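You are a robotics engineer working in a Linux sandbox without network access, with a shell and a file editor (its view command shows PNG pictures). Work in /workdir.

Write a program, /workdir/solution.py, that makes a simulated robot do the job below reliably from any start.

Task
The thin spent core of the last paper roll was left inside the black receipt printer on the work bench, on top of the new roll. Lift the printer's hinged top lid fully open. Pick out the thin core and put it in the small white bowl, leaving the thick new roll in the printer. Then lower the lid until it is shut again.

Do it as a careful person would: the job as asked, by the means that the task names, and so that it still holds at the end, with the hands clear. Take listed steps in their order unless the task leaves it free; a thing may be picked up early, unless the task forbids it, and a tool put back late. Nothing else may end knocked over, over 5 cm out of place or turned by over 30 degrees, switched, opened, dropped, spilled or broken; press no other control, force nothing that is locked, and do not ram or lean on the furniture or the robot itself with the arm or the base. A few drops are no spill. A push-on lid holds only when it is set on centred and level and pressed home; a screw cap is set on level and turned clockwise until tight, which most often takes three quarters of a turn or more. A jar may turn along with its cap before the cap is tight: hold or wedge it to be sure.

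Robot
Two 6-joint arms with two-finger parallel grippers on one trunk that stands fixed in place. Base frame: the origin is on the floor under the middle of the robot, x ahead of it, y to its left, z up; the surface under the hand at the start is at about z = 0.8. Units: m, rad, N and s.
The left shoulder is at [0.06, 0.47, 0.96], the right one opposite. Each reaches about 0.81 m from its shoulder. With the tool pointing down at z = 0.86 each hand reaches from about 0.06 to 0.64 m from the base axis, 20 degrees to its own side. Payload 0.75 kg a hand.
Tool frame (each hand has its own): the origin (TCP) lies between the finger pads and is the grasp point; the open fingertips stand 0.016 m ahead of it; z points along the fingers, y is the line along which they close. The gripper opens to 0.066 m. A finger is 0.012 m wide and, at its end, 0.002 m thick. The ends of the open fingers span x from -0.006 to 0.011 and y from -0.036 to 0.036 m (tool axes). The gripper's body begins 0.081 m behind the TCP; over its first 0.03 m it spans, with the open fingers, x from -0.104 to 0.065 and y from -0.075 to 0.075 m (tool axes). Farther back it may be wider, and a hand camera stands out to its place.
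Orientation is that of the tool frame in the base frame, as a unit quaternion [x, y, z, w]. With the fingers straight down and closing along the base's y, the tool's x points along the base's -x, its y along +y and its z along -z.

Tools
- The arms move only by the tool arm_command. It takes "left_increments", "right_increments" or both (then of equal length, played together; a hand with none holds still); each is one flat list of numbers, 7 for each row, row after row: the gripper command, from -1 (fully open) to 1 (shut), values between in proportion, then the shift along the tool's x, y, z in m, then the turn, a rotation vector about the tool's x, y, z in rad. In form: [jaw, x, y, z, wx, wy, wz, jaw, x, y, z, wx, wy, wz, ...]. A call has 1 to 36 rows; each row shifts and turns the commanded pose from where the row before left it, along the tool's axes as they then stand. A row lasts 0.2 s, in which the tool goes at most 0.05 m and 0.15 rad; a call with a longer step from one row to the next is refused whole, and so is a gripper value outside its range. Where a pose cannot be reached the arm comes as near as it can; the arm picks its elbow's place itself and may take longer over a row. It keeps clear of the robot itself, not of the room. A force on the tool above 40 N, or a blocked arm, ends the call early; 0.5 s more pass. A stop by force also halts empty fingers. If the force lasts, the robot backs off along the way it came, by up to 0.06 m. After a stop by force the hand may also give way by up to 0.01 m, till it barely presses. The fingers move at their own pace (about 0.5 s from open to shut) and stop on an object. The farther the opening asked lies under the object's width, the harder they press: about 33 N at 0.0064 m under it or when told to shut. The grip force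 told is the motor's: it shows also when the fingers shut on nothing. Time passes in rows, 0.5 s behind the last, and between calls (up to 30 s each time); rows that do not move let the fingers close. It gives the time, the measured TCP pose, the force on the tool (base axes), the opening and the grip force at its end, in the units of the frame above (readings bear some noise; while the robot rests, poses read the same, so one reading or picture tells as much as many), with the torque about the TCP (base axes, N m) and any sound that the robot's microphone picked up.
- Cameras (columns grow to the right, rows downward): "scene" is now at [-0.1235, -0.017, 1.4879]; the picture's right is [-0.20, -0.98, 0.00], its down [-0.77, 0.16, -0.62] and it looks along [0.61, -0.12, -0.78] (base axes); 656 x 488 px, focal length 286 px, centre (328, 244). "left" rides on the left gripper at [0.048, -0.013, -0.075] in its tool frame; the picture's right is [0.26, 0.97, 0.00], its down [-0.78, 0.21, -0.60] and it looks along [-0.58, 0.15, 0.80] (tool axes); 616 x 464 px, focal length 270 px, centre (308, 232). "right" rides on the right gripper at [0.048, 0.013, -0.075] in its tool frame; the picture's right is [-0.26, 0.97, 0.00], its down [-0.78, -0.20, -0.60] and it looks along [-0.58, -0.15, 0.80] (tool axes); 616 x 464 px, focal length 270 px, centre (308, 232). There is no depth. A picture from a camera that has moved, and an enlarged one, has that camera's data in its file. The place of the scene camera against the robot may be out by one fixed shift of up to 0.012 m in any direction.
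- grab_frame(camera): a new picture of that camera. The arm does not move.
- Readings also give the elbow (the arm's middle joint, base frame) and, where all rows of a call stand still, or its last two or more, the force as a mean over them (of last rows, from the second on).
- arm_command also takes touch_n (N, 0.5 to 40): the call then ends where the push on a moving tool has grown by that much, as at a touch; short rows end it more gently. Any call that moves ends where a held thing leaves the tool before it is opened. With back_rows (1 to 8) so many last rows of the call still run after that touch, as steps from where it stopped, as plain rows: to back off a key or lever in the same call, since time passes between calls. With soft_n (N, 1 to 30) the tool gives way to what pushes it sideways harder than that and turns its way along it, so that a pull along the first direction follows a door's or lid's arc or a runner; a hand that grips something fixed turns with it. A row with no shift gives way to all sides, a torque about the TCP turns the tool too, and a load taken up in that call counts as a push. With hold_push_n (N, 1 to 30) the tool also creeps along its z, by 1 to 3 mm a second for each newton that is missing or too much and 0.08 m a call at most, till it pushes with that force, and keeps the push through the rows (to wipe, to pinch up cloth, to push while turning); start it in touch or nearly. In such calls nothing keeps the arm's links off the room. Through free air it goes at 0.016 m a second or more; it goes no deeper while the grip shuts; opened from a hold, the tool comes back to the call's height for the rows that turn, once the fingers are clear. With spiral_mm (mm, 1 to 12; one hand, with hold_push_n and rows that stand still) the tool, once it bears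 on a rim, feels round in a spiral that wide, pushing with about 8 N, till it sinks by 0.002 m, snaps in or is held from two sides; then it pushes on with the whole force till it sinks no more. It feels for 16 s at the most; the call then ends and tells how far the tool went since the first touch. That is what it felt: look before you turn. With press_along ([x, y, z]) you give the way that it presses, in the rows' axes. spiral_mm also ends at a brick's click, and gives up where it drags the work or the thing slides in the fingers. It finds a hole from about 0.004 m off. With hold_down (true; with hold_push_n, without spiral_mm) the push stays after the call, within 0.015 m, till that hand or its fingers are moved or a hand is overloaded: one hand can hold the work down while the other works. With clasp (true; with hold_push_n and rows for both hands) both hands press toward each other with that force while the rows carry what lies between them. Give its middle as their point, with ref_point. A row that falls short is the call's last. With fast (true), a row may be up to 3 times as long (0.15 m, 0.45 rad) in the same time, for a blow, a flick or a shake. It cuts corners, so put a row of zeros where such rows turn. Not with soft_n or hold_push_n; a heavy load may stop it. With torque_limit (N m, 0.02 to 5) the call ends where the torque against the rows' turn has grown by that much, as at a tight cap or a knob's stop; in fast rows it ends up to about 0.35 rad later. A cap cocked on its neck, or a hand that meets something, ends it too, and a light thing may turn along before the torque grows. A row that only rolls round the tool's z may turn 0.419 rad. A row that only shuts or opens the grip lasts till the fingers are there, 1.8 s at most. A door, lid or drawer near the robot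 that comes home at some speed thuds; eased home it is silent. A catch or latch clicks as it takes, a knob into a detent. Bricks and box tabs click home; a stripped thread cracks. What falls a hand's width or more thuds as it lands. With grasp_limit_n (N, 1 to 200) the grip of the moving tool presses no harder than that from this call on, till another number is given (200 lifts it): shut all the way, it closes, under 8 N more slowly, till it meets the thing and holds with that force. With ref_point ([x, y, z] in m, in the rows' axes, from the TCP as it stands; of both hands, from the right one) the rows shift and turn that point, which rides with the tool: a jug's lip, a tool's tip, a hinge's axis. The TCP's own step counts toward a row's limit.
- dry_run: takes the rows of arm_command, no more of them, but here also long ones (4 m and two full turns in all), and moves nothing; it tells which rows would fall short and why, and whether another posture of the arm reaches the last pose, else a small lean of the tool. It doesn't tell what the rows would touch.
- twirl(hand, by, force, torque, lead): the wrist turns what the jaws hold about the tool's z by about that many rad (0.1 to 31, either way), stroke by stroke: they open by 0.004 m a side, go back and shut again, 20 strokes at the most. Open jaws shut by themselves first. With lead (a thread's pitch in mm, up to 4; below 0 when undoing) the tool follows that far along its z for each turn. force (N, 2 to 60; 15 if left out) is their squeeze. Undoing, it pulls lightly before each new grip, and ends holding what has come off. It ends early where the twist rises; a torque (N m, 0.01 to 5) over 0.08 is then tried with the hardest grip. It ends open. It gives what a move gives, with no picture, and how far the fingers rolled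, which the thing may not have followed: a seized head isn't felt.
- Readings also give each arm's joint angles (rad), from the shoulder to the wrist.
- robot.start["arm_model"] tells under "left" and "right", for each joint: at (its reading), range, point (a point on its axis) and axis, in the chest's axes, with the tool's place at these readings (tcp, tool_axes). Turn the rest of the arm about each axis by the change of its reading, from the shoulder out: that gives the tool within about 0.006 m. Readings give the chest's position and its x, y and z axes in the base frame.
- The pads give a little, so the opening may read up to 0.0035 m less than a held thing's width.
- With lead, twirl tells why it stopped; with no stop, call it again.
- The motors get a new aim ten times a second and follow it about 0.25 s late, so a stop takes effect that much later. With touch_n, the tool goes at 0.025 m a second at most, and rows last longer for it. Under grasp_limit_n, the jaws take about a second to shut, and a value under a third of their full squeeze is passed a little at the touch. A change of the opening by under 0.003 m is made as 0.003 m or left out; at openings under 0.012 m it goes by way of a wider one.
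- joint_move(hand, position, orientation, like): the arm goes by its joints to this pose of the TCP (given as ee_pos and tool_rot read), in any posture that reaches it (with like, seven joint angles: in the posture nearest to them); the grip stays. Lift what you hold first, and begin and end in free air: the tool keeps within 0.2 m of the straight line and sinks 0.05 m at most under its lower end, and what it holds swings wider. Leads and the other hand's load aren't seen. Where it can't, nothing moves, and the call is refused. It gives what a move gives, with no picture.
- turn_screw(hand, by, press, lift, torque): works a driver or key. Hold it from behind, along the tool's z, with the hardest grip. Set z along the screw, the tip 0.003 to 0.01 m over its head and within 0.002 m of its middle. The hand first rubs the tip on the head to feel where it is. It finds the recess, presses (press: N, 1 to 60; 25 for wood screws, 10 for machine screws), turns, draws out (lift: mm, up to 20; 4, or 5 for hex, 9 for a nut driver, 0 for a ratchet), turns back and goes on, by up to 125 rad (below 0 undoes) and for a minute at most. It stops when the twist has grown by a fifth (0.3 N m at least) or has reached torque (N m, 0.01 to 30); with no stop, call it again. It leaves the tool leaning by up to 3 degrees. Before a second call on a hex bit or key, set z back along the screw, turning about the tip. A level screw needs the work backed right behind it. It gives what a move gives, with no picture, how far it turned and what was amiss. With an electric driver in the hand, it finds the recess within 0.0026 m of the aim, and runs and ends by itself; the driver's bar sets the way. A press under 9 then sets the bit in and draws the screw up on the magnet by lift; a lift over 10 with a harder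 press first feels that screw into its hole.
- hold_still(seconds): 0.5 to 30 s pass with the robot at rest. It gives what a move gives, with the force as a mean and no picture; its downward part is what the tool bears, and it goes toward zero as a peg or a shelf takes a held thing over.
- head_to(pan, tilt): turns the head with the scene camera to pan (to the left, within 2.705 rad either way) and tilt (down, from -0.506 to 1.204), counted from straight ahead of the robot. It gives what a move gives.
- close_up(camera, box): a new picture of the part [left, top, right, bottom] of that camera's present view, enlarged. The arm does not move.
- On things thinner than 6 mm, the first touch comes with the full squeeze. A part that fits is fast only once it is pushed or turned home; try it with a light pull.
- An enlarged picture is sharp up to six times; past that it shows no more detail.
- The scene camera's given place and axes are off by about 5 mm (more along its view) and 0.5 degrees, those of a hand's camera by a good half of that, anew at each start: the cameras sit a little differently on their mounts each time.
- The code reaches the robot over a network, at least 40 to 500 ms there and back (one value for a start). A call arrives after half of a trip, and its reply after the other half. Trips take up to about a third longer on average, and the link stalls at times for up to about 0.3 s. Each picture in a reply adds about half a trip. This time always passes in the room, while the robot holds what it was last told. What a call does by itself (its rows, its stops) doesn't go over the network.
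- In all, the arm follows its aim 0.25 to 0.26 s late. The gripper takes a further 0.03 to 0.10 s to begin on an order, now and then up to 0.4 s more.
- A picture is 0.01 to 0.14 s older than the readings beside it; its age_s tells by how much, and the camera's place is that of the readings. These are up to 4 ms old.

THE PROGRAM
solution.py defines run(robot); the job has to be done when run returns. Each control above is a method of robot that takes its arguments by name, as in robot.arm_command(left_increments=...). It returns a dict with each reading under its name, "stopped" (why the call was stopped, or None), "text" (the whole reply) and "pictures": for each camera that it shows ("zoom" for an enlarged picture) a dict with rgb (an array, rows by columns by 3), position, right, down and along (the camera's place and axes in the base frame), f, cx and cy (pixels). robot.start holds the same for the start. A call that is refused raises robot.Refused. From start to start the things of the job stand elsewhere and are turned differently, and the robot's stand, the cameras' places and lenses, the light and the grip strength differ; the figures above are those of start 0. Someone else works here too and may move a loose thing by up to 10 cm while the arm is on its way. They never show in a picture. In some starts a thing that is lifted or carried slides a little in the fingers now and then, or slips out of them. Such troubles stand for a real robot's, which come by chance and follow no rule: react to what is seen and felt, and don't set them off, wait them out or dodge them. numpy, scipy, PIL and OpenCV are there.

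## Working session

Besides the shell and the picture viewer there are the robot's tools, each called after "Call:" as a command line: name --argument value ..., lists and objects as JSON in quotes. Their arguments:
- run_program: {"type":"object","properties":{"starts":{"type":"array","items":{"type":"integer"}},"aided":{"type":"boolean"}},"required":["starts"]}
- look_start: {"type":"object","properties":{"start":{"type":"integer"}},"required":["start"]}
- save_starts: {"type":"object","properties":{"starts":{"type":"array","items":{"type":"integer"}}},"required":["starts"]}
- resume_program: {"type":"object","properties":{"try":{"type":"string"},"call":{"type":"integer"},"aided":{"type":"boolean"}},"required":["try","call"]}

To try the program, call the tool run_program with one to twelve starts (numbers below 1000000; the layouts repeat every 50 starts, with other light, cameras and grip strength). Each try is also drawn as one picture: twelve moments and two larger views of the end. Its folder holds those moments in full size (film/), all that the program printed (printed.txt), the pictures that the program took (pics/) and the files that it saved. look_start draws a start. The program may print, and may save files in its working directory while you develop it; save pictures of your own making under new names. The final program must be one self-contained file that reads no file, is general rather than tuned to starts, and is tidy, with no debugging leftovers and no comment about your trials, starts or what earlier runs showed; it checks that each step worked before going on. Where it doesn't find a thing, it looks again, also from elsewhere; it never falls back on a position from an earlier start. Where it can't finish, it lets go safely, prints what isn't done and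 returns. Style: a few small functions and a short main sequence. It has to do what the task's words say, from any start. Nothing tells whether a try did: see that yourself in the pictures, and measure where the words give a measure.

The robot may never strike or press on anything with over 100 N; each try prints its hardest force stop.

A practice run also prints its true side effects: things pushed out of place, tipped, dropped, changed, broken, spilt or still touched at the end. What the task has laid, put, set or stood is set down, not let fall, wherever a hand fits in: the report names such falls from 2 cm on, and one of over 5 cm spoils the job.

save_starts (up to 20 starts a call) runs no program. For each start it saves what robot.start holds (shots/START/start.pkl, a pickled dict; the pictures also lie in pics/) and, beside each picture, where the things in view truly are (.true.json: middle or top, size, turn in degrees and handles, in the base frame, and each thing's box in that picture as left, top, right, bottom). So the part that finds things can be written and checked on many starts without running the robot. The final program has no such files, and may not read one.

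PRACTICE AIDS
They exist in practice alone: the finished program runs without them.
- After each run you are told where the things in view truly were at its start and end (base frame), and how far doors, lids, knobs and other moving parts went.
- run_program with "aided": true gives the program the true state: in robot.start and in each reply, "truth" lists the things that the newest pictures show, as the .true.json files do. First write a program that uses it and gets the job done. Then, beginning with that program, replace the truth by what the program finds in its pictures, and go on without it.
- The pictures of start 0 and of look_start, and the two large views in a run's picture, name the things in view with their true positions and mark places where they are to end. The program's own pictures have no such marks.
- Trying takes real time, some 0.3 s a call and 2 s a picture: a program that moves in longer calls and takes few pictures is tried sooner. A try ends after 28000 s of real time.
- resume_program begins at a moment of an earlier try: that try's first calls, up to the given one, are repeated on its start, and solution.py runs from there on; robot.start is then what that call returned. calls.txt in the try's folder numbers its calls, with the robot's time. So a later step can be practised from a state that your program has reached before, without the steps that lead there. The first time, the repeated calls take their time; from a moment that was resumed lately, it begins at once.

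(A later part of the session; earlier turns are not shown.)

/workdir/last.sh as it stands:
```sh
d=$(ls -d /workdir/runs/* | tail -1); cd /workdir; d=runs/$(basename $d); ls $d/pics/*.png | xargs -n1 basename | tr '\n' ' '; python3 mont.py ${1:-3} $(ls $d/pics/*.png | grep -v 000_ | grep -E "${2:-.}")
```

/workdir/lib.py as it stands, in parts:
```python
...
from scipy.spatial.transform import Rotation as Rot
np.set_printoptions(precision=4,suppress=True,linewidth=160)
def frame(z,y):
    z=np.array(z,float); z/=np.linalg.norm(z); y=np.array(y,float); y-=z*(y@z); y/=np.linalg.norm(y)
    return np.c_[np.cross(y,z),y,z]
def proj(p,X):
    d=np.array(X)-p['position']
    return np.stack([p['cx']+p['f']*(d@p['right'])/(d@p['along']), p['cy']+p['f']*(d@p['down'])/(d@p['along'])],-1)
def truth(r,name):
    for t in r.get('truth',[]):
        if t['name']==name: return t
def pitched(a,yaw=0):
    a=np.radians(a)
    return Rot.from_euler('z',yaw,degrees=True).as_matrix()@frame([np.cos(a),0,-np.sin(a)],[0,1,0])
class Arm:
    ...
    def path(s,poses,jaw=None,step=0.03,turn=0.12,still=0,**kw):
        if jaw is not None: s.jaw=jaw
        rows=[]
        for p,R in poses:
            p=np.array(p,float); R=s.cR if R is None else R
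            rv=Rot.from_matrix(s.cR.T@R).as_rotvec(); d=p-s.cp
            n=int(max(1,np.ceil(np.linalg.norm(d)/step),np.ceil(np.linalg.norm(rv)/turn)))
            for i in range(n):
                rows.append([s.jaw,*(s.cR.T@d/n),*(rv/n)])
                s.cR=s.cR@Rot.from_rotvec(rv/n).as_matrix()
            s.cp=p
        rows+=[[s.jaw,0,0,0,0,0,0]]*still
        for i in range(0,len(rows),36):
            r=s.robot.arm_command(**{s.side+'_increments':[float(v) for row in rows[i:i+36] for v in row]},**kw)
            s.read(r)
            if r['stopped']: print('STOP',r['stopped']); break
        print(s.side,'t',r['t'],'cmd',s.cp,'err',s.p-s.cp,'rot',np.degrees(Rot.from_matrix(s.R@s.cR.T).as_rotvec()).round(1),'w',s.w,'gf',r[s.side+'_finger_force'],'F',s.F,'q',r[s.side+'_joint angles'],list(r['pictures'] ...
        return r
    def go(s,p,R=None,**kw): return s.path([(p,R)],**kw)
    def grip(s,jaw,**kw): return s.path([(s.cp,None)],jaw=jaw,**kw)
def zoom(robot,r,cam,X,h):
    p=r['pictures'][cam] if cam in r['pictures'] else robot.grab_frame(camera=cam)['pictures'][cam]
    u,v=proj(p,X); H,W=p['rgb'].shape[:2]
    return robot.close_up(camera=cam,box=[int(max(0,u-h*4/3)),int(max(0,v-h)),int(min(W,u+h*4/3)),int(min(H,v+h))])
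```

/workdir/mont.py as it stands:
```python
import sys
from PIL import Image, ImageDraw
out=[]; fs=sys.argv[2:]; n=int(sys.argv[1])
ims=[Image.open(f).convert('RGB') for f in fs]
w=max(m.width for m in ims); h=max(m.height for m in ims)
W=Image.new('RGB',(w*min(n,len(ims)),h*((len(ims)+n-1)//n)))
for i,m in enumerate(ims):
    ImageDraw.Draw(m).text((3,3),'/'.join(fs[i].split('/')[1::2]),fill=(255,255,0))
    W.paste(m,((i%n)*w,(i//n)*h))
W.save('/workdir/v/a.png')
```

View /workdir/v/a.png

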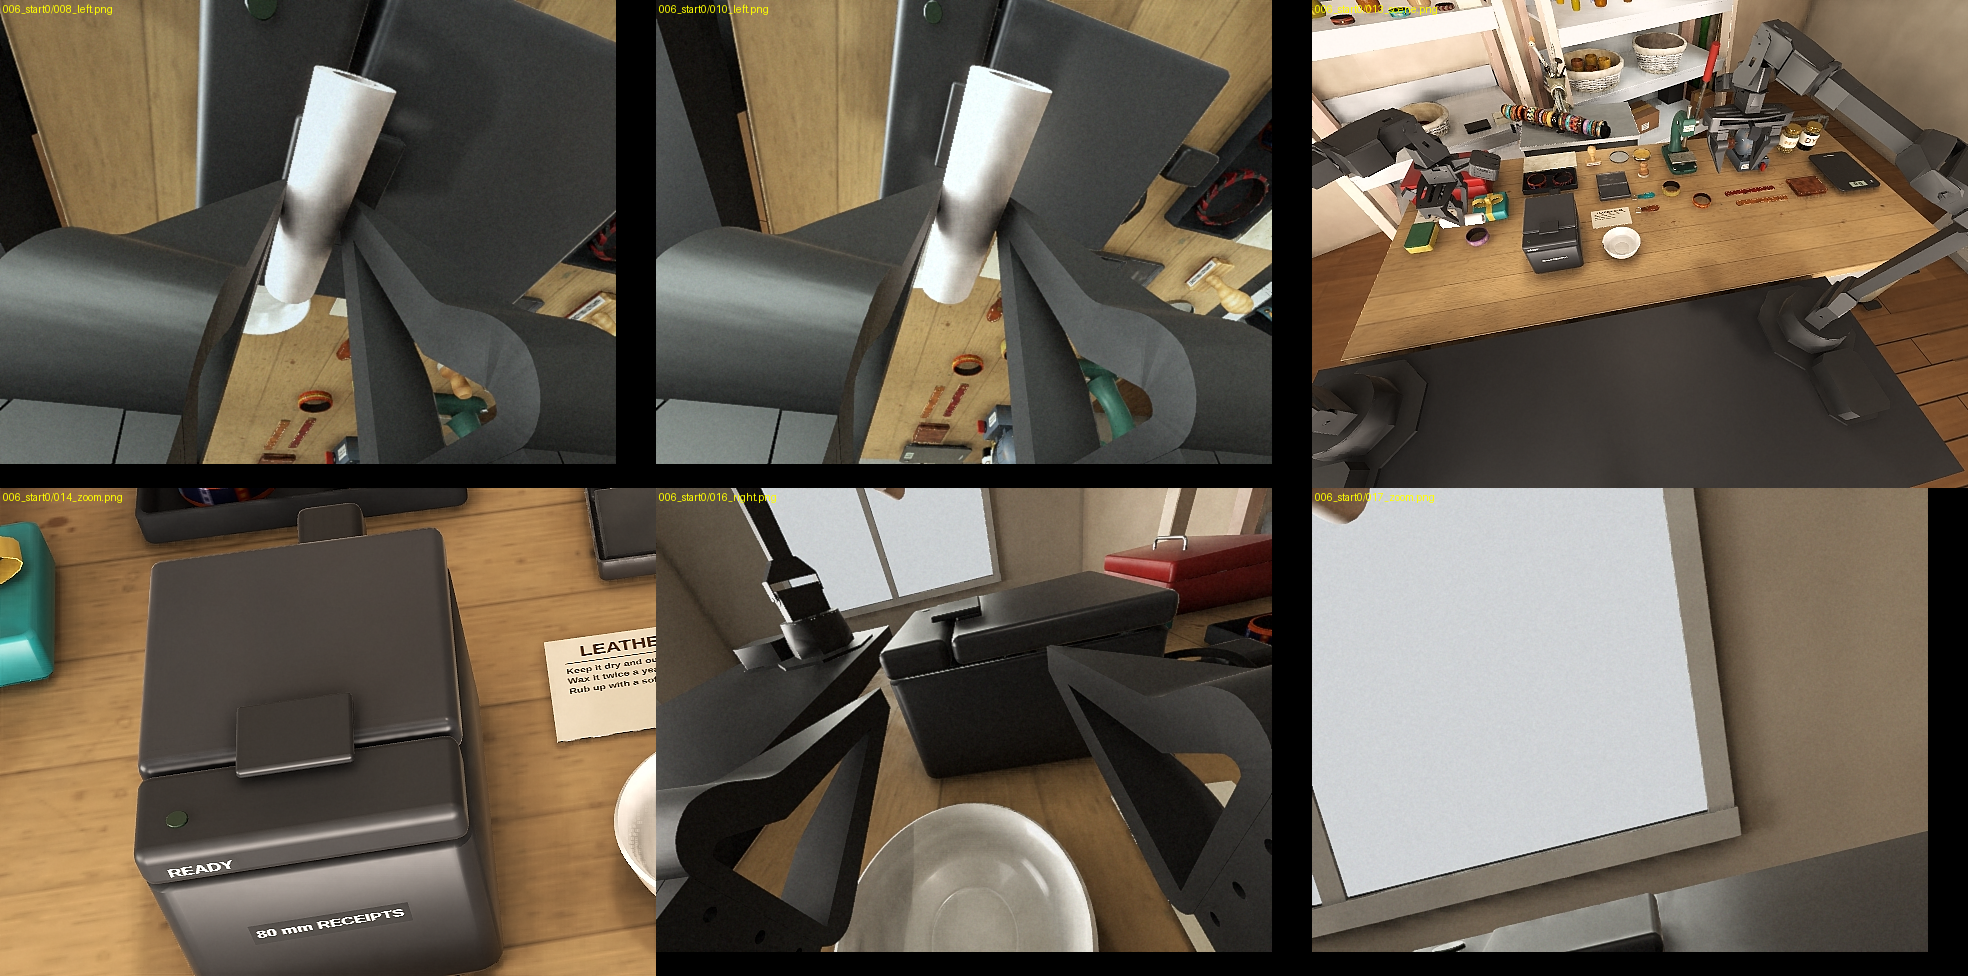

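```bash
cd /workdir; cat > util.py <<'E'
import json,numpy as np,cv2
from lib import *
def load(f):
    p=json.load(open(f.replace('.png','.json')))
    for k in ['position','right','down','along']: p[k]=np.array(p[k])
    p['rgb']=cv2.imread(f)[:,:,::-1].copy(); return p
def ray(p,u,v): return p['along']+p['right']*(u-p['cx'])/p['f']+p['down']*(v-p['cy'])/p['f']
def onz(p,u,v,z):
    d=ray(p,u,v); return p['position']+d*(z-p['position'][2])/d[2]
E
python3 -c "
from util import *
p=load('runs/006_start0/pics/014_zoom.png')
for n,u,v,z in [('tabFL',236,286,.927),('tabFR',354,272,.927),('tabBL',238,217,.929),('tabBR',352,203,.929),('lidBL',152,76,.921),('lidBR',442,41,.921),('lidFL',140,285,.919),('lidFR',458,240,.919),('covFL',136,370,.919),('covFR',467,328,.919),('led',177,331,.922)]: print(n,onz(p,u,v,z))
im=cv2.imread('runs/006_start0/pics/016_right.png')[70:200,210:400]
im=cv2.resize(im,None,fx=5,fy=5,interpolation=cv2.INTER_CUBIC)
im=(255*(im/255.)**0.5).astype(np.uint8)
cv2.imwrite('v/a.png',im)
"
```

```text
tabFL [0.3972 0.1427 0.927 ]
tabFR [0.3951 0.0924 0.927 ]
tabBL [0.4366 0.1419 0.929 ]
tabBR [0.4351 0.0918 0.929 ]
lidBL [0.5485 0.1867 0.921 ]
lidBR [0.5459 0.0468 0.921 ]
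lidFL [0.4136 0.1864 0.919 ]
lidFR [0.4125 0.0476 0.919 ]
covFL [0.3653 0.1857 0.919 ]
covFR [0.3604 0.0471 0.919 ]
led [0.381  0.1685 0.922 ]
```

View /workdir/v/a.png

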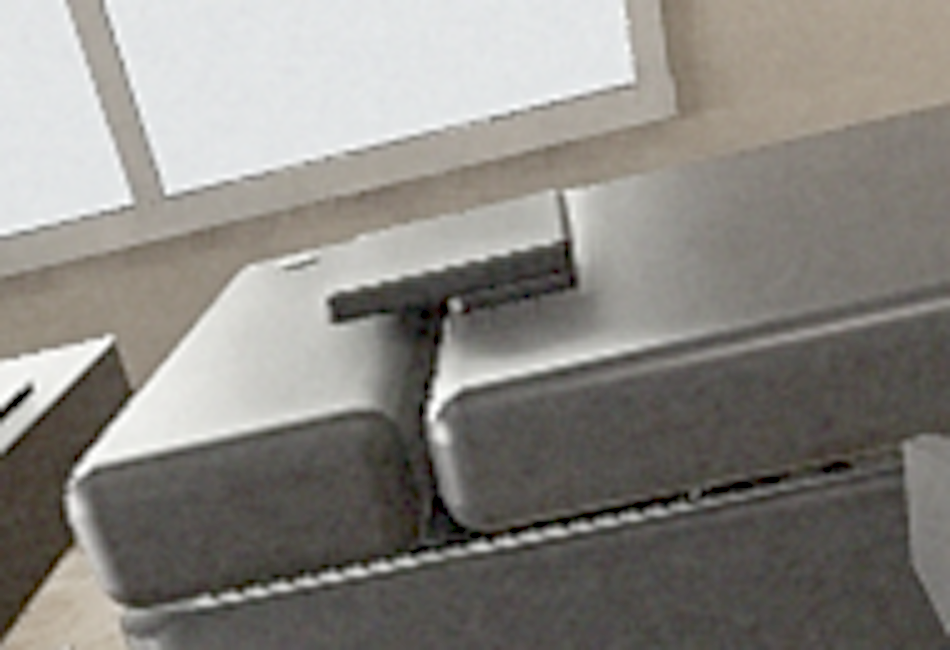

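```bash
cd /workdir
cat > e1.py <<'E'
def lidpt(piv,rel,th):
    return piv+Rot.from_euler('y',th,degrees=True).apply(rel)
def run(robot):
    s=robot.start
    core=np.array(truth(s,'spent roll core')['centre'])
    piv=np.array(truth(s,'receipt printer paper lid')['pivot'])
    L=Arm(robot,'left'); Rr=Arm(robot,'right')
    Rr.go([0.3,-0.3,1.15])
    R=frame([0,0,-1],[1,0,0])
    r=L.go(core+[0,0,0.1],R,still=2)
    r=L.go(core+[0.003,0,0.03],R,still=2,jaw=-0.5)
    r=L.go(core+[0.003,0,0.006],R,still=2,step=0.01)
    r=L.grip(1,still=3,grasp_limit_n=8)
    L.path([(core+[0.003,0,0.08],R),([0.3,0.3,1.0],pitched(90)),([0.3,0.3,0.85],None)],still=2)
    L.go([0.3,0.3,0.818],step=0.005,still=2)
    L.grip(-0.2,still=3)
    L.go([0.3,0.3,1.0],still=2)
    r=robot.grab_frame(camera='scene'); print(truth(r,'spent roll core'))
    R=pitched(60)
    rel=np.array([-0.151,0,0.022])
    tip=lambda th,R: lidpt(piv,rel,th)-0.011*R[:,2]
    L.go(tip(0,R)+[0,0,0.06],R,jaw=-1,still=2)
    robot.grab_frame(camera='left')
    L.go(tip(0,R)+[0,0,0.015],R,still=2,step=0.01)
    robot.grab_frame(camera='left')
    r=L.go(tip(0,R)+[0,0,-0.005],R,still=2,step=0.004)
    robot.grab_frame(camera='left')
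    zoom(robot,r,'scene',core,41)
    L.grip(1,still=3,grasp_limit_n=20)
    robot.grab_frame(camera='left')
    for th in [10,20,30,40]:
        r=L.go(tip(th,R),R,step=0.006,still=1)
        r=robot.grab_frame(camera='left'); print(truth(r,'receipt printer paper lid')['now'])
    r=L.grip(-1,still=5)
    r=robot.grab_frame(camera='scene'); print(truth(r,'receipt printer paper lid')['now'])
    r=L.go(L.cp-0.06*R[:,2],still=5)
    r=robot.grab_frame(camera='scene'); print(truth(r,'receipt printer paper lid')['now'],truth(r,'spent roll core'))
E
cat lib.py e1.py > solution.py
```

```text
(no output)
```

Call:
run_program --starts '[0]' --aided true

```text
start 0: the program ran to its end; ended at 49 s after 32 calls; force stops 0; side effects: none; picture: runs/007_start0/film.png
truly, at the start (base frame, m): receipt printer paper lid middle [0.474, 0.1, 0.912], turned to -0.0 degrees (shut 0.0, open 95.0); spent roll core middle [0.4, 0.1, 0.94], turned -90.0 degrees; small bowl middle [0.399, -0.086, 0.821], turned -53.0 degrees; receipt printer middle [0.45, 0.1, 0.861], turned -90.0 degrees; receipt printer cord middle [0.59, 0.076, 0.836]; care card middle [0.535, -0.072, 0.801], turned -90.0 degrees; ribbon bracelet middle [0.525, 0.34, 0.811], turned -90.0 degrees
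truly, at the end (base frame, m): receipt printer paper lid middle [0.474, 0.098, 0.912], turned to -0.0 degrees (shut 0.0, open 95.0); spent roll core middle [0.299, 0.294, 0.811], turned -1.0 degrees; small bowl middle [0.399, -0.086, 0.821], turned -53.0 degrees; receipt printer middle [0.45, 0.098, 0.861], turned -89.0 degrees; till roll middle [0.466, 0.102, 0.846], turned -89.0 degrees; receipt printer plug middle [0.648, 0.1, 0.821], turned -90.0 degrees; care card middle [0.535, -0.072, 0.801], turned -90.0 degrees; ribbon bracelet middle [0.525, 0.34, 0.811], turned -90.0 degrees; box lid middle [0.642, 0.31, 0.832], turned -86.0 degrees; ink pad middle [0.69, -0.1, 0.808], turned -90.0 degrees; teal fob key ring middle [0.615, -0.168, 0.803], turned to -0.1 degrees (shut -120.0, open 120.0); braided bracelet middle [0.75, 0.075, 0.813], turned -90.0 degrees; leather key fob middle [0.55, -0.21, 0.803], turned -90.0 degrees; woven bracelet middle [0.75, 0.165, 0.816], turned -90.0 degrees; velvet tray middle [0.75, 0.12, 0.811], turned -90.0 degrees; corded bracelet middle [0.55, -0.39, 0.808], turned -90.0 degrees
truly, parts that move: receipt printer paper lid turns from 0 (shut) to 95 (open) degrees: -0 at the start, -0 to 37.7 on the way, -0 at the end; brown fob key ring turns from -120 (shut) to 120 (open) degrees: -0.1 at the start, -0.1 to -0.1 on the way, -0.1 at the end; cash box key turns from 0 (shut) to 90 (open) degrees: -0 at the start, -0 to -0 on the way, -0 at the end; brown fob rivet slides from 0 (shut) to 3 (open) mm: 0 at the start, 0 to 0 on the way, 0 at the end; teal fob key ring turns from -120 (shut) to 120 (open) degrees: -0.1 at the start, -0.1 to -0.1 on the way, -0.1 at the end; teal fob rivet slides from 0 (shut) to 3 (open) mm: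 0 at the start, 0 to 0 on the way, 0 at the end
 [ 1.2 -1.3  7.1] q [0.616, 0.127, 0.0, 2.297, 0.007, 0.703, 0.611] []
left t 22.6 cmd [0.3   0.3   0.818] err [ 0.0025 -0.003   0.0064] rot [-0.9 -0.5  0. ] w 0.0399 gf 0.1 F [-3.1  0.9 -1.4] q [0.614, 0.127, 0.0, 2.297, 0.012, 0.702, 0.604] []
left t 25.0 cmd [0.3 0.3 1. ] err [-0.0009  0.0001 -0.0066] rot [0.3 1.1 0. ] w 0.0399 gf 0.0 F [ 1.4 -1.9 -7.9] q [0.614, -0.176, 0.0, 1.993, 0.007, 1.344, 0.613] []
{'name': 'spent roll core', 'centre': [0.299, 0.294, 0.811], 'size': [0.08, 0.022, 0.022], 'yaw': -1.0, 'tilt': 0, 'foot_top_z': [0.8, 0.822]}
left t 27.8 cmd [0.3885 0.1    0.9935] err [-0.0025  0.0028  0.0031] rot [-0.1  0.2  0.1] w 0.0657 gf 0.1 F [-7.6 13.4 -2.7] q [1.018, 0.274, 0.0, 1.508, -0.489, 1.119, 1.183] []
left t 30.0 cmd [0.3885 0.1    0.9485] err [-0.0007 -0.0001  0.008 ] rot [-0.6 -0.3 -0.1] w 0.0657 gf 0.1 F [ 0.1 -1.5  6.5] q [1.018, 0.314, 0.0, 1.588, -0.525, 1.002, 1.253] []
left t 32.4 cmd [0.3885 0.1    0.9285] err [-0.0003  0.      0.0102] rot [-0.5 -0.5 -0.3] w 0.0659 gf 0.4 F [-0.1 -4.  11. ] q [1.018, 0.333, 0.0, 1.625, -0.55, 0.953, 1.288] []
left t 35.0 cmd [0.3885 0.1    0.9285] err [0.004  0.0048 0.01  ] rot [-0.1 -0.9  0.3] w 0.0498 gf 20.3 F [-3.   8.9  6.6] q [1.009, 0.333, 0.0, 1.627, -0.562, 0.955, 1.292] []
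left t 37.1 cmd [0.3946 0.1    0.9594] err [ 0.0004  0.0042 -0.0067] rot [0.5 0.5 0.8] w 0.0498 gf 19.5 F [-4.2  9.7 -5.7] q [1.002, 0.333, 0.0, 1.569, -0.52, 1.021, 1.241] []
5.3
left t 39.1 cmd [0.4051 0.1    0.9838] err [-0.0029  0.0034 -0.0096] rot [1.4 1.  0.2] w 0.0496 gf 19.5 F [-9.3 10.8 -4.6] q [0.986, 0.333, 0.0, 1.491, -0.489, 1.094, 1.162] []
13.6
left t 41.1 cmd [0.4197 0.1    1.0061] err [ 0.0001  0.0033 -0.0005] rot [0.3 0.1 0.6] w 0.0496 gf 19.2 F [-11.2  15.3  -5.9] q [0.956, 0.333, 0.0, 1.388, -0.469, 1.152, 1.1] []
27.1
left t 43.1 cmd [0.438  0.1    1.0254] err [0.0001 0.0035 0.0018] rot [ 0.1 -0.1  0.5] w 0.0496 gf 20.2 F [-11.8  17.   -6.8] q [0.923, 0.361, 0.0, 1.276, -0.445, 1.21, 1.028] []
37.7
left t 46.1 cmd [0.438  0.1    1.0254] err [0.     0.0032 0.0018] rot [-0.1  0.1  0.6] w 0.0655 gf 0.0 F [-3.3  4.5 -2.1] q [0.922, 0.361, 0.0, 1.274, -0.44, 1.21, 1.028] []
-0.0
left t 48.5 cmd [0.408  0.1    1.0774] err [ 0.0024 -0.0016 -0.0171] rot [1.6 1.1 0.4] w 0.0655 gf 0.0 F [ 2.8 -2.3 -7.4] q [0.977, 0.333, 0.0, 1.199, -0.44, 1.354, 1.016] []
-0.0 {'name': 'spent roll core', 'centre': [0.299, 0.294, 0.811], 'size': [0.08, 0.022, 0.022], 'yaw': -1.0, 'tilt': 0, 'foot_top_z': [0.8, 0.822]}
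```

```bash
cd /workdir; bash last.sh 4; cat $(ls -d runs/* | tail -1)/printed.txt | cut -c1-150 | tail -22
```

```text
000_left.png 000_right.png 000_scene.png 014_scene.png 016_left.png 018_left.png 021_left.png 022_scene.png 023_zoom.png 025_left.png 027_left.png 030_left.png 032_left.png 034_left.png 037_scene.png 039_scene.png left t 12.5 cmd [0.403 0.1   0.946] err [-0.0012 -0.0003  0.0051] rot [-0.2 -0.2  0.2] w 0.0218 gf 6.4 F [-2.8  3.5  1.8] q [0.826, 0.541, 0.0, 1.15, 
left t 18.1 cmd [0.3  0.3  0.85] err [ 0.0019 -0.0024  0.008 ] rot [-0.7 -0.6  0. ] w 0.0218 gf 6.4 F [1.6 0.  6.4] q [0.616, 0.037, 0.0, 2.264, 0.007
left t 20.5 cmd [0.3   0.3   0.818] err [ 0.0024 -0.0026  0.0065] rot [-0.7 -0.6  0.1] w 0.0218 gf 6.0 F [ 1.2 -1.3  7.1] q [0.616, 0.127, 0.0, 2.297,
left t 22.6 cmd [0.3   0.3   0.818] err [ 0.0025 -0.003   0.0064] rot [-0.9 -0.5  0. ] w 0.0399 gf 0.1 F [-3.1  0.9 -1.4] q [0.614, 0.127, 0.0, 2.297,
left t 25.0 cmd [0.3 0.3 1. ] err [-0.0009  0.0001 -0.0066] rot [0.3 1.1 0. ] w 0.0399 gf 0.0 F [ 1.4 -1.9 -7.9] q [0.614, -0.176, 0.0, 1.993, 0.007, 
{'name': 'spent roll core', 'centre': [0.299, 0.294, 0.811], 'size': [0.08, 0.022, 0.022], 'yaw': -1.0, 'tilt': 0, 'foot_top_z': [0.8, 0.822]}
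left t 27.8 cmd [0.3885 0.1    0.9935] err [-0.0025  0.0028  0.0031] rot [-0.1  0.2  0.1] w 0.0657 gf 0.1 F [-7.6 13.4 -2.7] q [1.018, 0.274, 0.0, 1.5
left t 30.0 cmd [0.3885 0.1    0.9485] err [-0.0007 -0.0001  0.008 ] rot [-0.6 -0.3 -0.1] w 0.0657 gf 0.1 F [ 0.1 -1.5  6.5] q [1.018, 0.314, 0.0, 1.5
left t 32.4 cmd [0.3885 0.1    0.9285] err [-0.0003  0.      0.0102] rot [-0.5 -0.5 -0.3] w 0.0659 gf 0.4 F [-0.1 -4.  11. ] q [1.018, 0.333, 0.0, 1.6
left t 35.0 cmd [0.3885 0.1    0.9285] err [0.004  0.0048 0.01  ] rot [-0.1 -0.9  0.3] w 0.0498 gf 20.3 F [-3.   8.9  6.6] q [1.009, 0.333, 0.0, 1.627
left t 37.1 cmd [0.3946 0.1    0.9594] err [ 0.0004  0.0042 -0.0067] rot [0.5 0.5 0.8] w 0.0498 gf 19.5 F [-4.2  9.7 -5.7] q [1.002, 0.333, 0.0, 1.569
5.3
left t 39.1 cmd [0.4051 0.1    0.9838] err [-0.0029  0.0034 -0.0096] rot [1.4 1.  0.2] w 0.0496 gf 19.5 F [-9.3 10.8 -4.6] q [0.986, 0.333, 0.0, 1.491
13.6
left t 41.1 cmd [0.4197 0.1    1.0061] err [ 0.0001  0.0033 -0.0005] rot [0.3 0.1 0.6] w 0.0496 gf 19.2 F [-11.2  15.3  -5.9] q [0.956, 0.333, 0.0, 1.
27.1
left t 43.1 cmd [0.438  0.1    1.0254] err [0.0001 0.0035 0.0018] rot [ 0.1 -0.1  0.5] w 0.0496 gf 20.2 F [-11.8  17.   -6.8] q [0.923, 0.361, 0.0, 1.
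37.7
left t 46.1 cmd [0.438  0.1    1.0254] err [0.     0.0032 0.0018] rot [-0.1  0.1  0.6] w 0.0655 gf 0.0 F [-3.3  4.5 -2.1] q [0.922, 0.361, 0.0, 1.274,
-0.0
left t 48.5 cmd [0.408  0.1    1.0774] err [ 0.0024 -0.0016 -0.0171] rot [1.6 1.1 0.4] w 0.0655 gf 0.0 F [ 2.8 -2.3 -7.4] q [0.977, 0.333, 0.0, 1.199,
-0.0 {'name': 'spent roll core', 'centre': [0.299, 0.294, 0.811], 'size': [0.08, 0.022, 0.022], 'yaw': -1.0, 'tilt': 0, 'foot_top_z': [0.8, 0.822]}
```

View /workdir/v/a.png

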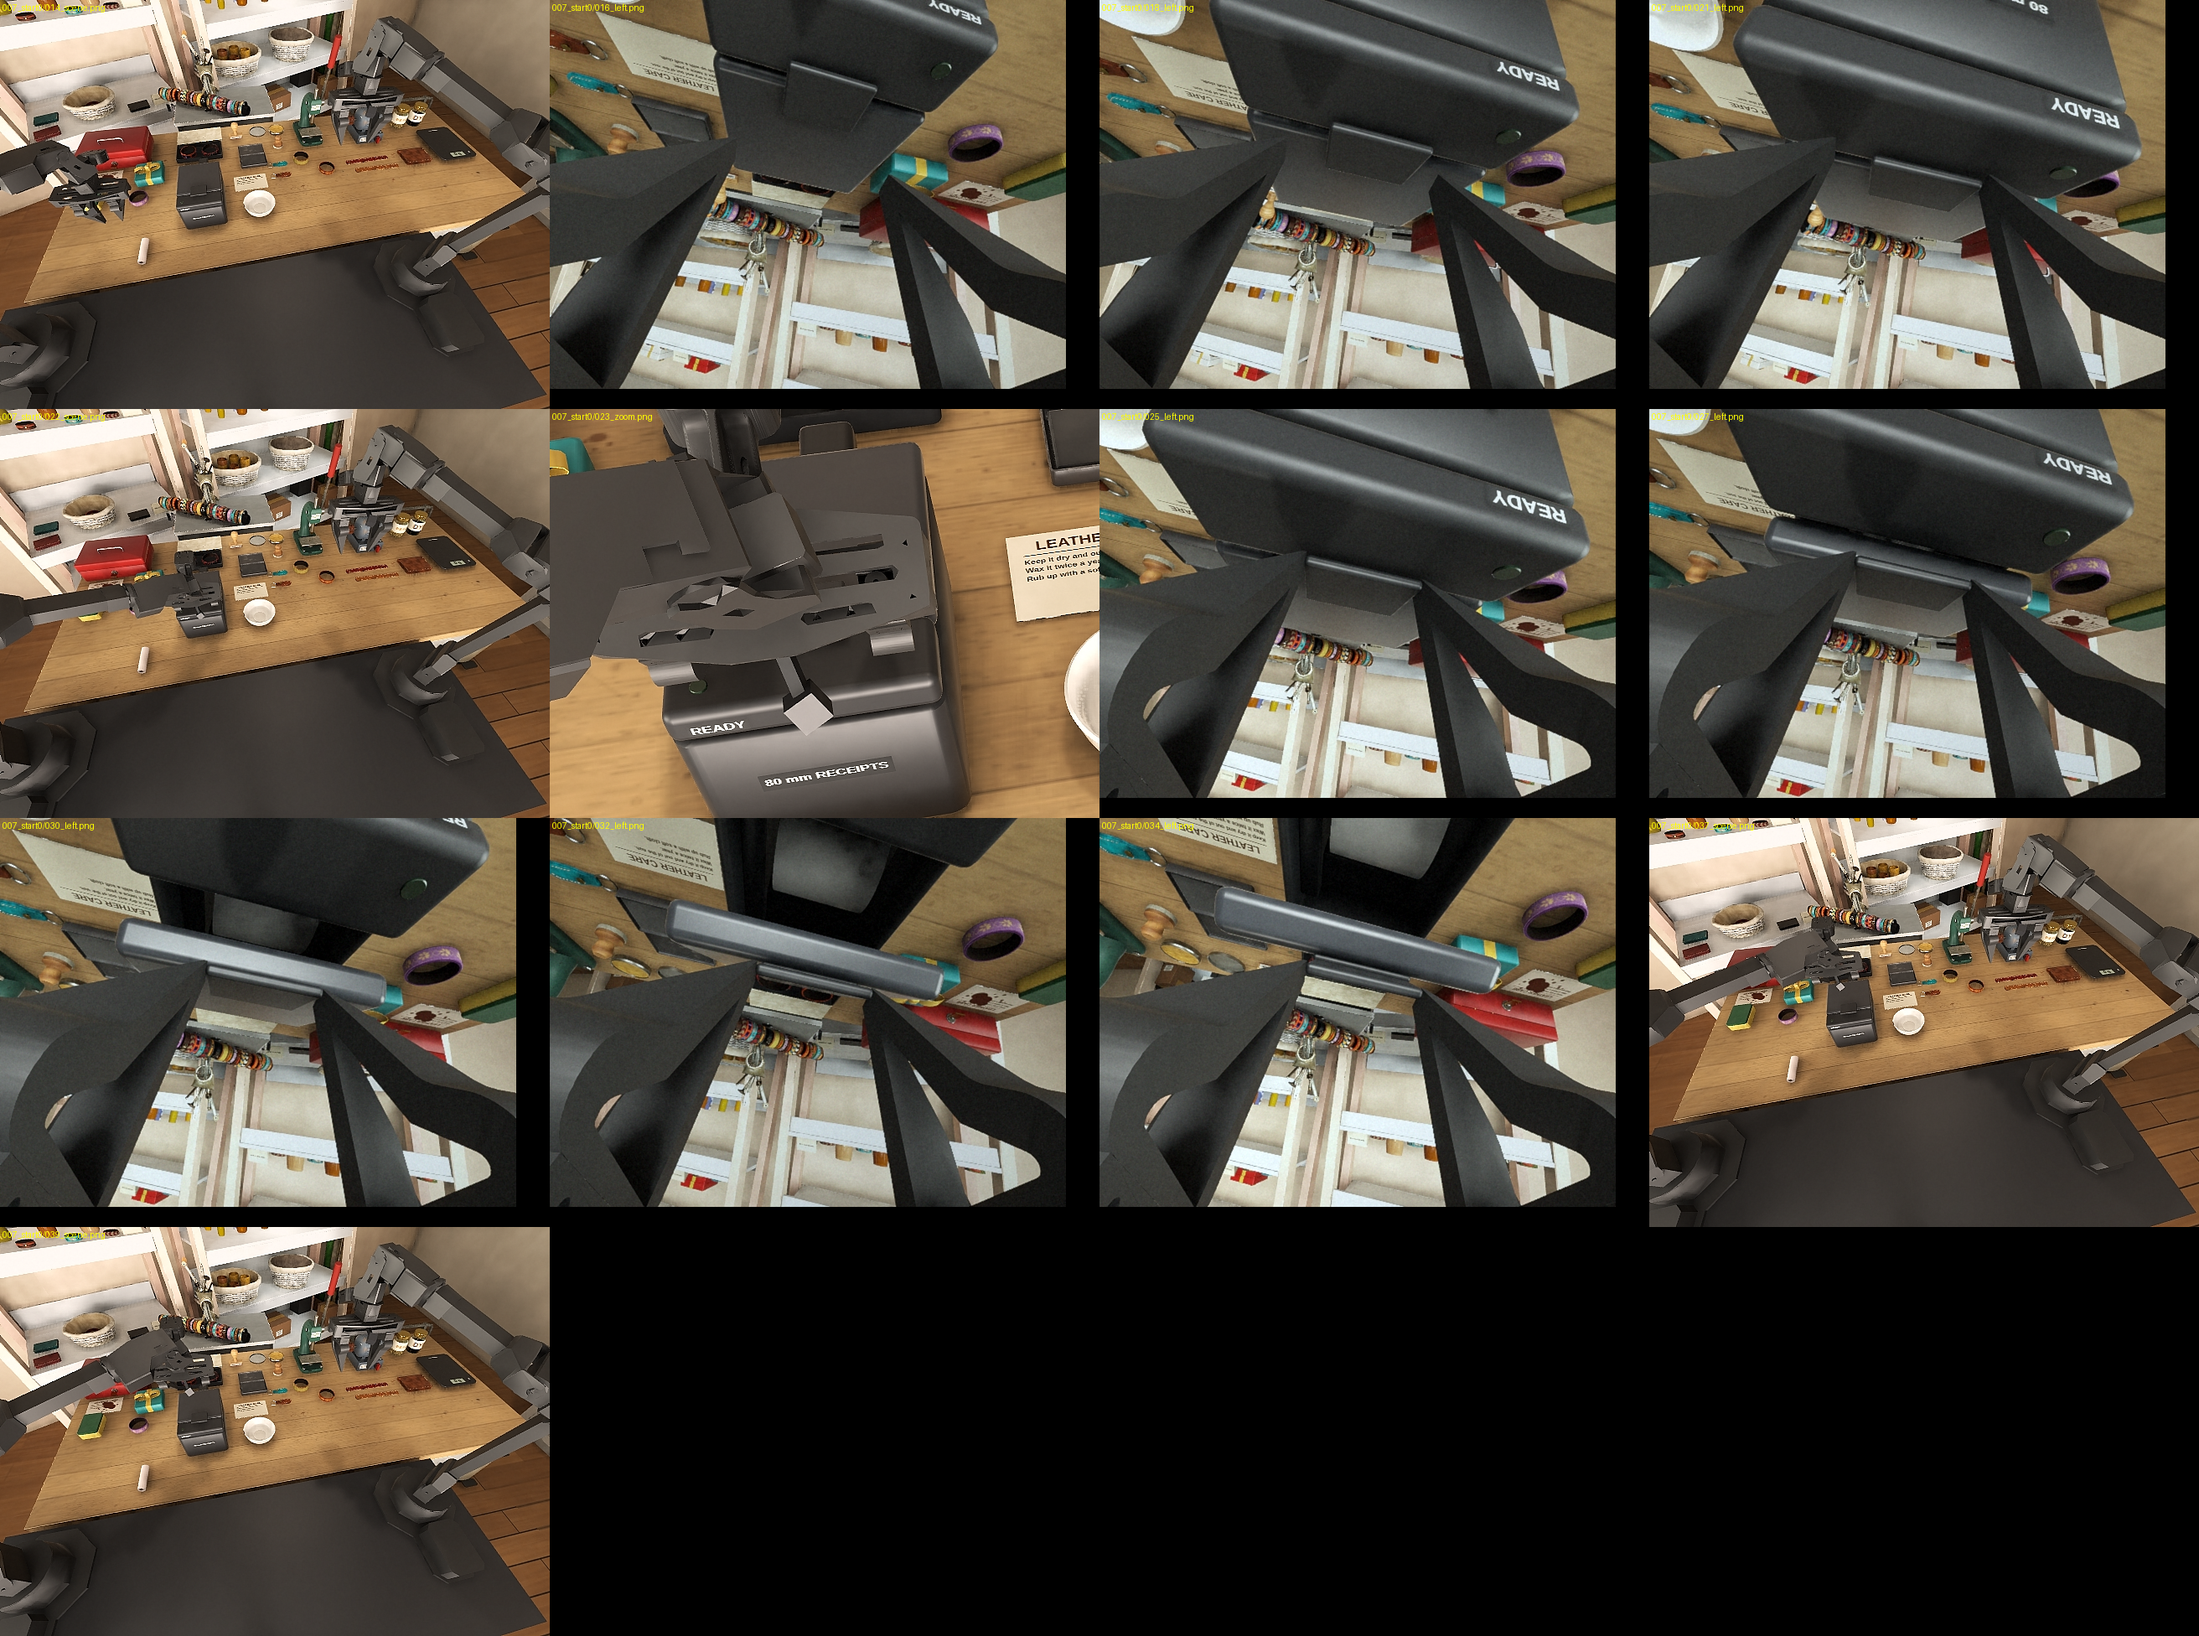

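```bash
cd /workdir
cat > e1.py <<'E'
import pickle
def run(robot):
    s=robot.start
    core=np.array(truth(s,'spent roll core')['centre'])
    L=Arm(robot,'left'); Rr=Arm(robot,'right')
    log=[]; rng=np.random.default_rng(int(core[1]*100))
    def rec(A,pic=False):
        if pic: robot.grab_frame(camera=A.side)
        log.append(dict(side=A.side,cp=A.cp.copy(),cR=A.cR.copy(),p=A.p,R=A.R,q=A.r[A.side+'_joint angles'],F=A.F,pic=pic))
    Rr.go([0.3,-0.3,1.15]); rec(Rr)
    tab=core+[-0.004,0,-0.014]
    for d,a in [(0.16,70),(0.12,60),(0.08,50),(0.05,45)]:
        L.go(tab+[-0.02,0,d],pitched(a),still=2); rec(L,True)
    base=tab+[0,0,0.1]
    for i in range(14):
        L.go(base+rng.uniform(-0.03,0.03,3),Rot.from_rotvec(rng.uniform(-.05,.05,3)).as_matrix()@pitched(45),still=1); rec(L)
    L.go([0.3,0.35,1.1],pitched(80),still=1); rec(L)
    def rr(a,b):
        a,b=np.radians([a,b]); return frame([np.cos(a)*np.sin(b),np.cos(a)*np.cos(b),-np.sin(a)],[-np.cos(b),np.sin(b),0])
    R=rr(32,20)
    for d in [0.13,0.08,0.05]:
        Rr.go(core+[0,-0.025,0.005]-d*R[:,2]+[0,0,0.02],R,still=2); rec(Rr,True)
    base=core+[-0.03,-0.1,0.08]
    for i in range(14):
        Rr.go(base+rng.uniform(-0.03,0.03,3),Rot.from_rotvec(rng.uniform(-.05,.05,3)).as_matrix()@R,still=1); rec(Rr)
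    pickle.dump(dict(log=log,model=s['arm_model'],truth=s['truth'],start={k:v for k,v in s.items() if k!='pictures'}),open('log.pkl','wb'))
E
sed -i "s/^        print(s.side,'t'/        if VERB: print(s.side,'t'/; s/^np.set_printoptions/VERB=False\nnp.set_printoptions/" lib.py; cat lib.py e1.py > solution.py
```

```text
(no output)
```

Call:
run_program --starts '[2,3,8]' --aided true

```text
start 2: the program ran to its end; ended at 61 s after 44 calls; force stops 0; side effects: none; picture: runs/008_start2/film.png
truly, at the start (base frame, m): receipt printer paper lid middle [0.524, 0.2, 0.912], turned to -0.0 degrees (shut 0.0, open 95.0); spent roll core middle [0.45, 0.2, 0.94], turned -90.0 degrees; small bowl middle [0.408, -0.119, 0.821], turned -19.0 degrees; receipt printer middle [0.5, 0.2, 0.861], turned -90.0 degrees; leather strap middle [0.565, -0.5, 0.802], turned -92.0 degrees
truly, at the end (base frame, m): receipt printer paper lid middle [0.524, 0.2, 0.912], turned to -0.0 degrees (shut 0.0, open 95.0); spent roll core middle [0.45, 0.2, 0.94], turned -90.0 degrees; small bowl middle [0.408, -0.119, 0.821], turned -19.0 degrees; receipt printer middle [0.5, 0.2, 0.861], turned -90.0 degrees; till roll middle [0.516, 0.203, 0.845], turned -90.0 degrees; care card middle [0.585, 0.028, 0.801], turned -90.0 degrees; receipt printer cord middle [0.64, 0.176, 0.836]; receipt printer plug middle [0.698, 0.2, 0.821], turned -90.0 degrees; leather key fob middle [0.6, -0.109, 0.803], turned -90.0 degrees; teal fob key ring middle [0.665, -0.068, 0.803], turned to -0.1 degrees (shut -120.0, open 120.0); ink pad middle [0.74, 0.0, 0.808], turned -90.0 degrees; leather key fob middle [0.665, -0.109, 0.803], turned -90.0 degrees; ribbon bracelet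 middle [0.575, 0.44, 0.811], turned -90.0 degrees; braided bracelet middle [0.8, 0.175, 0.813], turned -90.0 degrees; velvet tray middle [0.8, 0.22, 0.811], turned -90.0 degrees; tag drawer middle [0.457, 0.355, 0.669], slid to 0.0 (shut 0.0, open 0.32)
truly, parts that move: receipt printer paper lid turns from 0 (shut) to 95 (open) degrees: -0 at the start, -0 to -0 on the way, -0 at the end; tag drawer slides from 0 (shut) to 320 (open) mm: 0 at the start, 0 to 0 on the way, 0 at the end; brown fob key ring turns from -120 (shut) to 120 (open) degrees: -0.1 at the start, -0.1 to -0.1 on the way, -0.1 at the end; brown fob rivet slides from 0 (shut) to 3 (open) mm: 0 at the start, 0 to 0 on the way, 0 at the end; teal fob key ring turns from -120 (shut) to 120 (open) degrees: -0.1 at the start, -0.1 to -0.1 on the way, -0.1 at the end; strap drawer slides from 0 (shut) to 320 (open) mm: 0 at the start, 0 to 0 on the way, 0 at the end

start 3: the program ran to its end; ended at 61 s after 44 calls; force stops 0; side effects: none; picture: runs/008_start3/film.png
truly, at the start (base frame, m): receipt printer paper lid middle [0.524, 0.15, 0.912], turned to -0.0 degrees (shut 0.0, open 95.0); spent roll core middle [0.45, 0.15, 0.94], turned -90.0 degrees; small bowl middle [0.479, -0.206, 0.821], turned -154.0 degrees; receipt printer middle [0.5, 0.15, 0.861], turned -90.0 degrees
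truly, at the end (base frame, m): receipt printer paper lid middle [0.524, 0.15, 0.912], turned to -0.0 degrees (shut 0.0, open 95.0); spent roll core middle [0.45, 0.15, 0.94], turned -90.0 degrees; small bowl middle [0.479, -0.206, 0.821], turned -154.0 degrees; receipt printer middle [0.5, 0.15, 0.861], turned -90.0 degrees; till roll middle [0.516, 0.153, 0.845], turned -90.0 degrees; care card middle [0.585, -0.022, 0.801], turned -90.0 degrees; receipt printer cord middle [0.64, 0.126, 0.836]; brown fob key ring middle [0.6, -0.118, 0.803], turned to -0.1 degrees (shut -120.0, open 120.0); leather key fob middle [0.6, -0.159, 0.803], turned -90.0 degrees; receipt printer plug middle [0.698, 0.15, 0.821], turned -90.0 degrees; teal fob key ring middle [0.665, -0.118, 0.803], turned to -0.1 degrees (shut -120.0, open 120.0); teal fob rivet middle [0.665, -0.145, 0.81], slid to 0.0 (shut 0.0, open 0.003); ink pad middle [0.74, -0.05, 0.808], turned -90.0 degrees; leather key fob middle [0.665, -0.159, 0.803], turned -90.0 degrees; ribbon bracelet middle [0.575, 0.39, 0.811], turned -90.0 degrees; strap drawer middle [0.457, -0.2, 0.669], slid to 0.0 (shut 0.0, open 0.32)
truly, parts that move: receipt printer paper lid turns from 0 (shut) to 95 (open) degrees: -0 at the start, -0 to -0 on the way, -0 at the end; brown fob key ring turns from -120 (shut) to 120 (open) degrees: -0.1 at the start, -0.1 to -0.1 on the way, -0.1 at the end; brown fob rivet slides from 0 (shut) to 3 (open) mm: 0 at the start, 0 to 0 on the way, 0 at the end; tag drawer slides from 0 (shut) to 320 (open) mm: 0 at the start, 0 to 0 on the way, 0 at the end; teal fob key ring turns from -120 (shut) to 120 (open) degrees: -0.1 at the start, -0.1 to -0.1 on the way, -0.1 at the end; teal fob rivet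 slides from 0 (shut) to 3 (open) mm: 0 at the start, 0 to 0 on the way, 0 at the end; strap drawer slides from 0 (shut) to 320 (open) mm: 0 at the start, 0 to 0 on the way, 0 at the end

start 8: the program ran to its end; ended at 70 s after 44 calls; force stops 0; side effects: none; picture: runs/008_start8/film.png
truly, at the start (base frame, m): receipt printer paper lid middle [0.474, 0.1, 0.912], turned to -0.0 degrees (shut 0.0, open 95.0); spent roll core middle [0.4, 0.1, 0.94], turned -90.0 degrees; small bowl middle [0.392, -0.131, 0.821], turned -54.0 degrees; receipt printer middle [0.45, 0.1, 0.861], turned -90.0 degrees; care card middle [0.535, -0.072, 0.801], turned -90.0 degrees
truly, at the end (base frame, m): receipt printer paper lid middle [0.474, 0.1, 0.912], turned to -0.0 degrees (shut 0.0, open 95.0); spent roll core middle [0.4, 0.1, 0.94], turned -90.0 degrees; small bowl middle [0.392, -0.131, 0.821], turned -54.0 degrees; receipt printer middle [0.45, 0.1, 0.861], turned -90.0 degrees; care card middle [0.535, -0.072, 0.801], turned -90.0 degrees; receipt printer cord middle [0.59, 0.076, 0.836]; leather key fob middle [0.55, -0.21, 0.803], turned -90.0 degrees; receipt printer plug middle [0.648, 0.1, 0.821], turned -90.0 degrees; teal fob key ring middle [0.615, -0.168, 0.803], turned to -0.1 degrees (shut -120.0, open 120.0); ink pad middle [0.69, -0.1, 0.808], turned -90.0 degrees; ribbon bracelet middle [0.525, 0.34, 0.811], turned -90.0 degrees; leather key fob middle [0.615, -0.21, 0.803], turned -90.0 degrees; sponge middle [0.55, 0.5, 0.816]; ribbon bracelet middle [0.625, -0.3, 0.812], turned -90.0 degrees; braided bracelet middle [0.75, 0.075, 0.813], turned -90.0 degrees; box lid middle [0.642, 0.31, 0.832], turned -86.0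 degrees
truly, parts that move: receipt printer paper lid turns from 0 (shut) to 95 (open) degrees: -0 at the start, -0 to -0 on the way, -0 at the end; tag drawer slides from 0 (shut) to 320 (open) mm: 0 at the start, 0 to 0 on the way, 0 at the end; brown fob rivet slides from 0 (shut) to 3 (open) mm: 0 at the start, 0 to 0 on the way, 0 at the end; brown fob key ring turns from -120 (shut) to 120 (open) degrees: -0.1 at the start, -0.1 to -0.1 on the way, -0.1 at the end; teal fob key ring turns from -120 (shut) to 120 (open) degrees: -0.1 at the start, -0.1 to -0.1 on the way, -0.1 at the end; strap drawer slides from 0 (shut) to 320 (open) mm: 0 at the start, 0 to 0 on the way, 0 at the end
```

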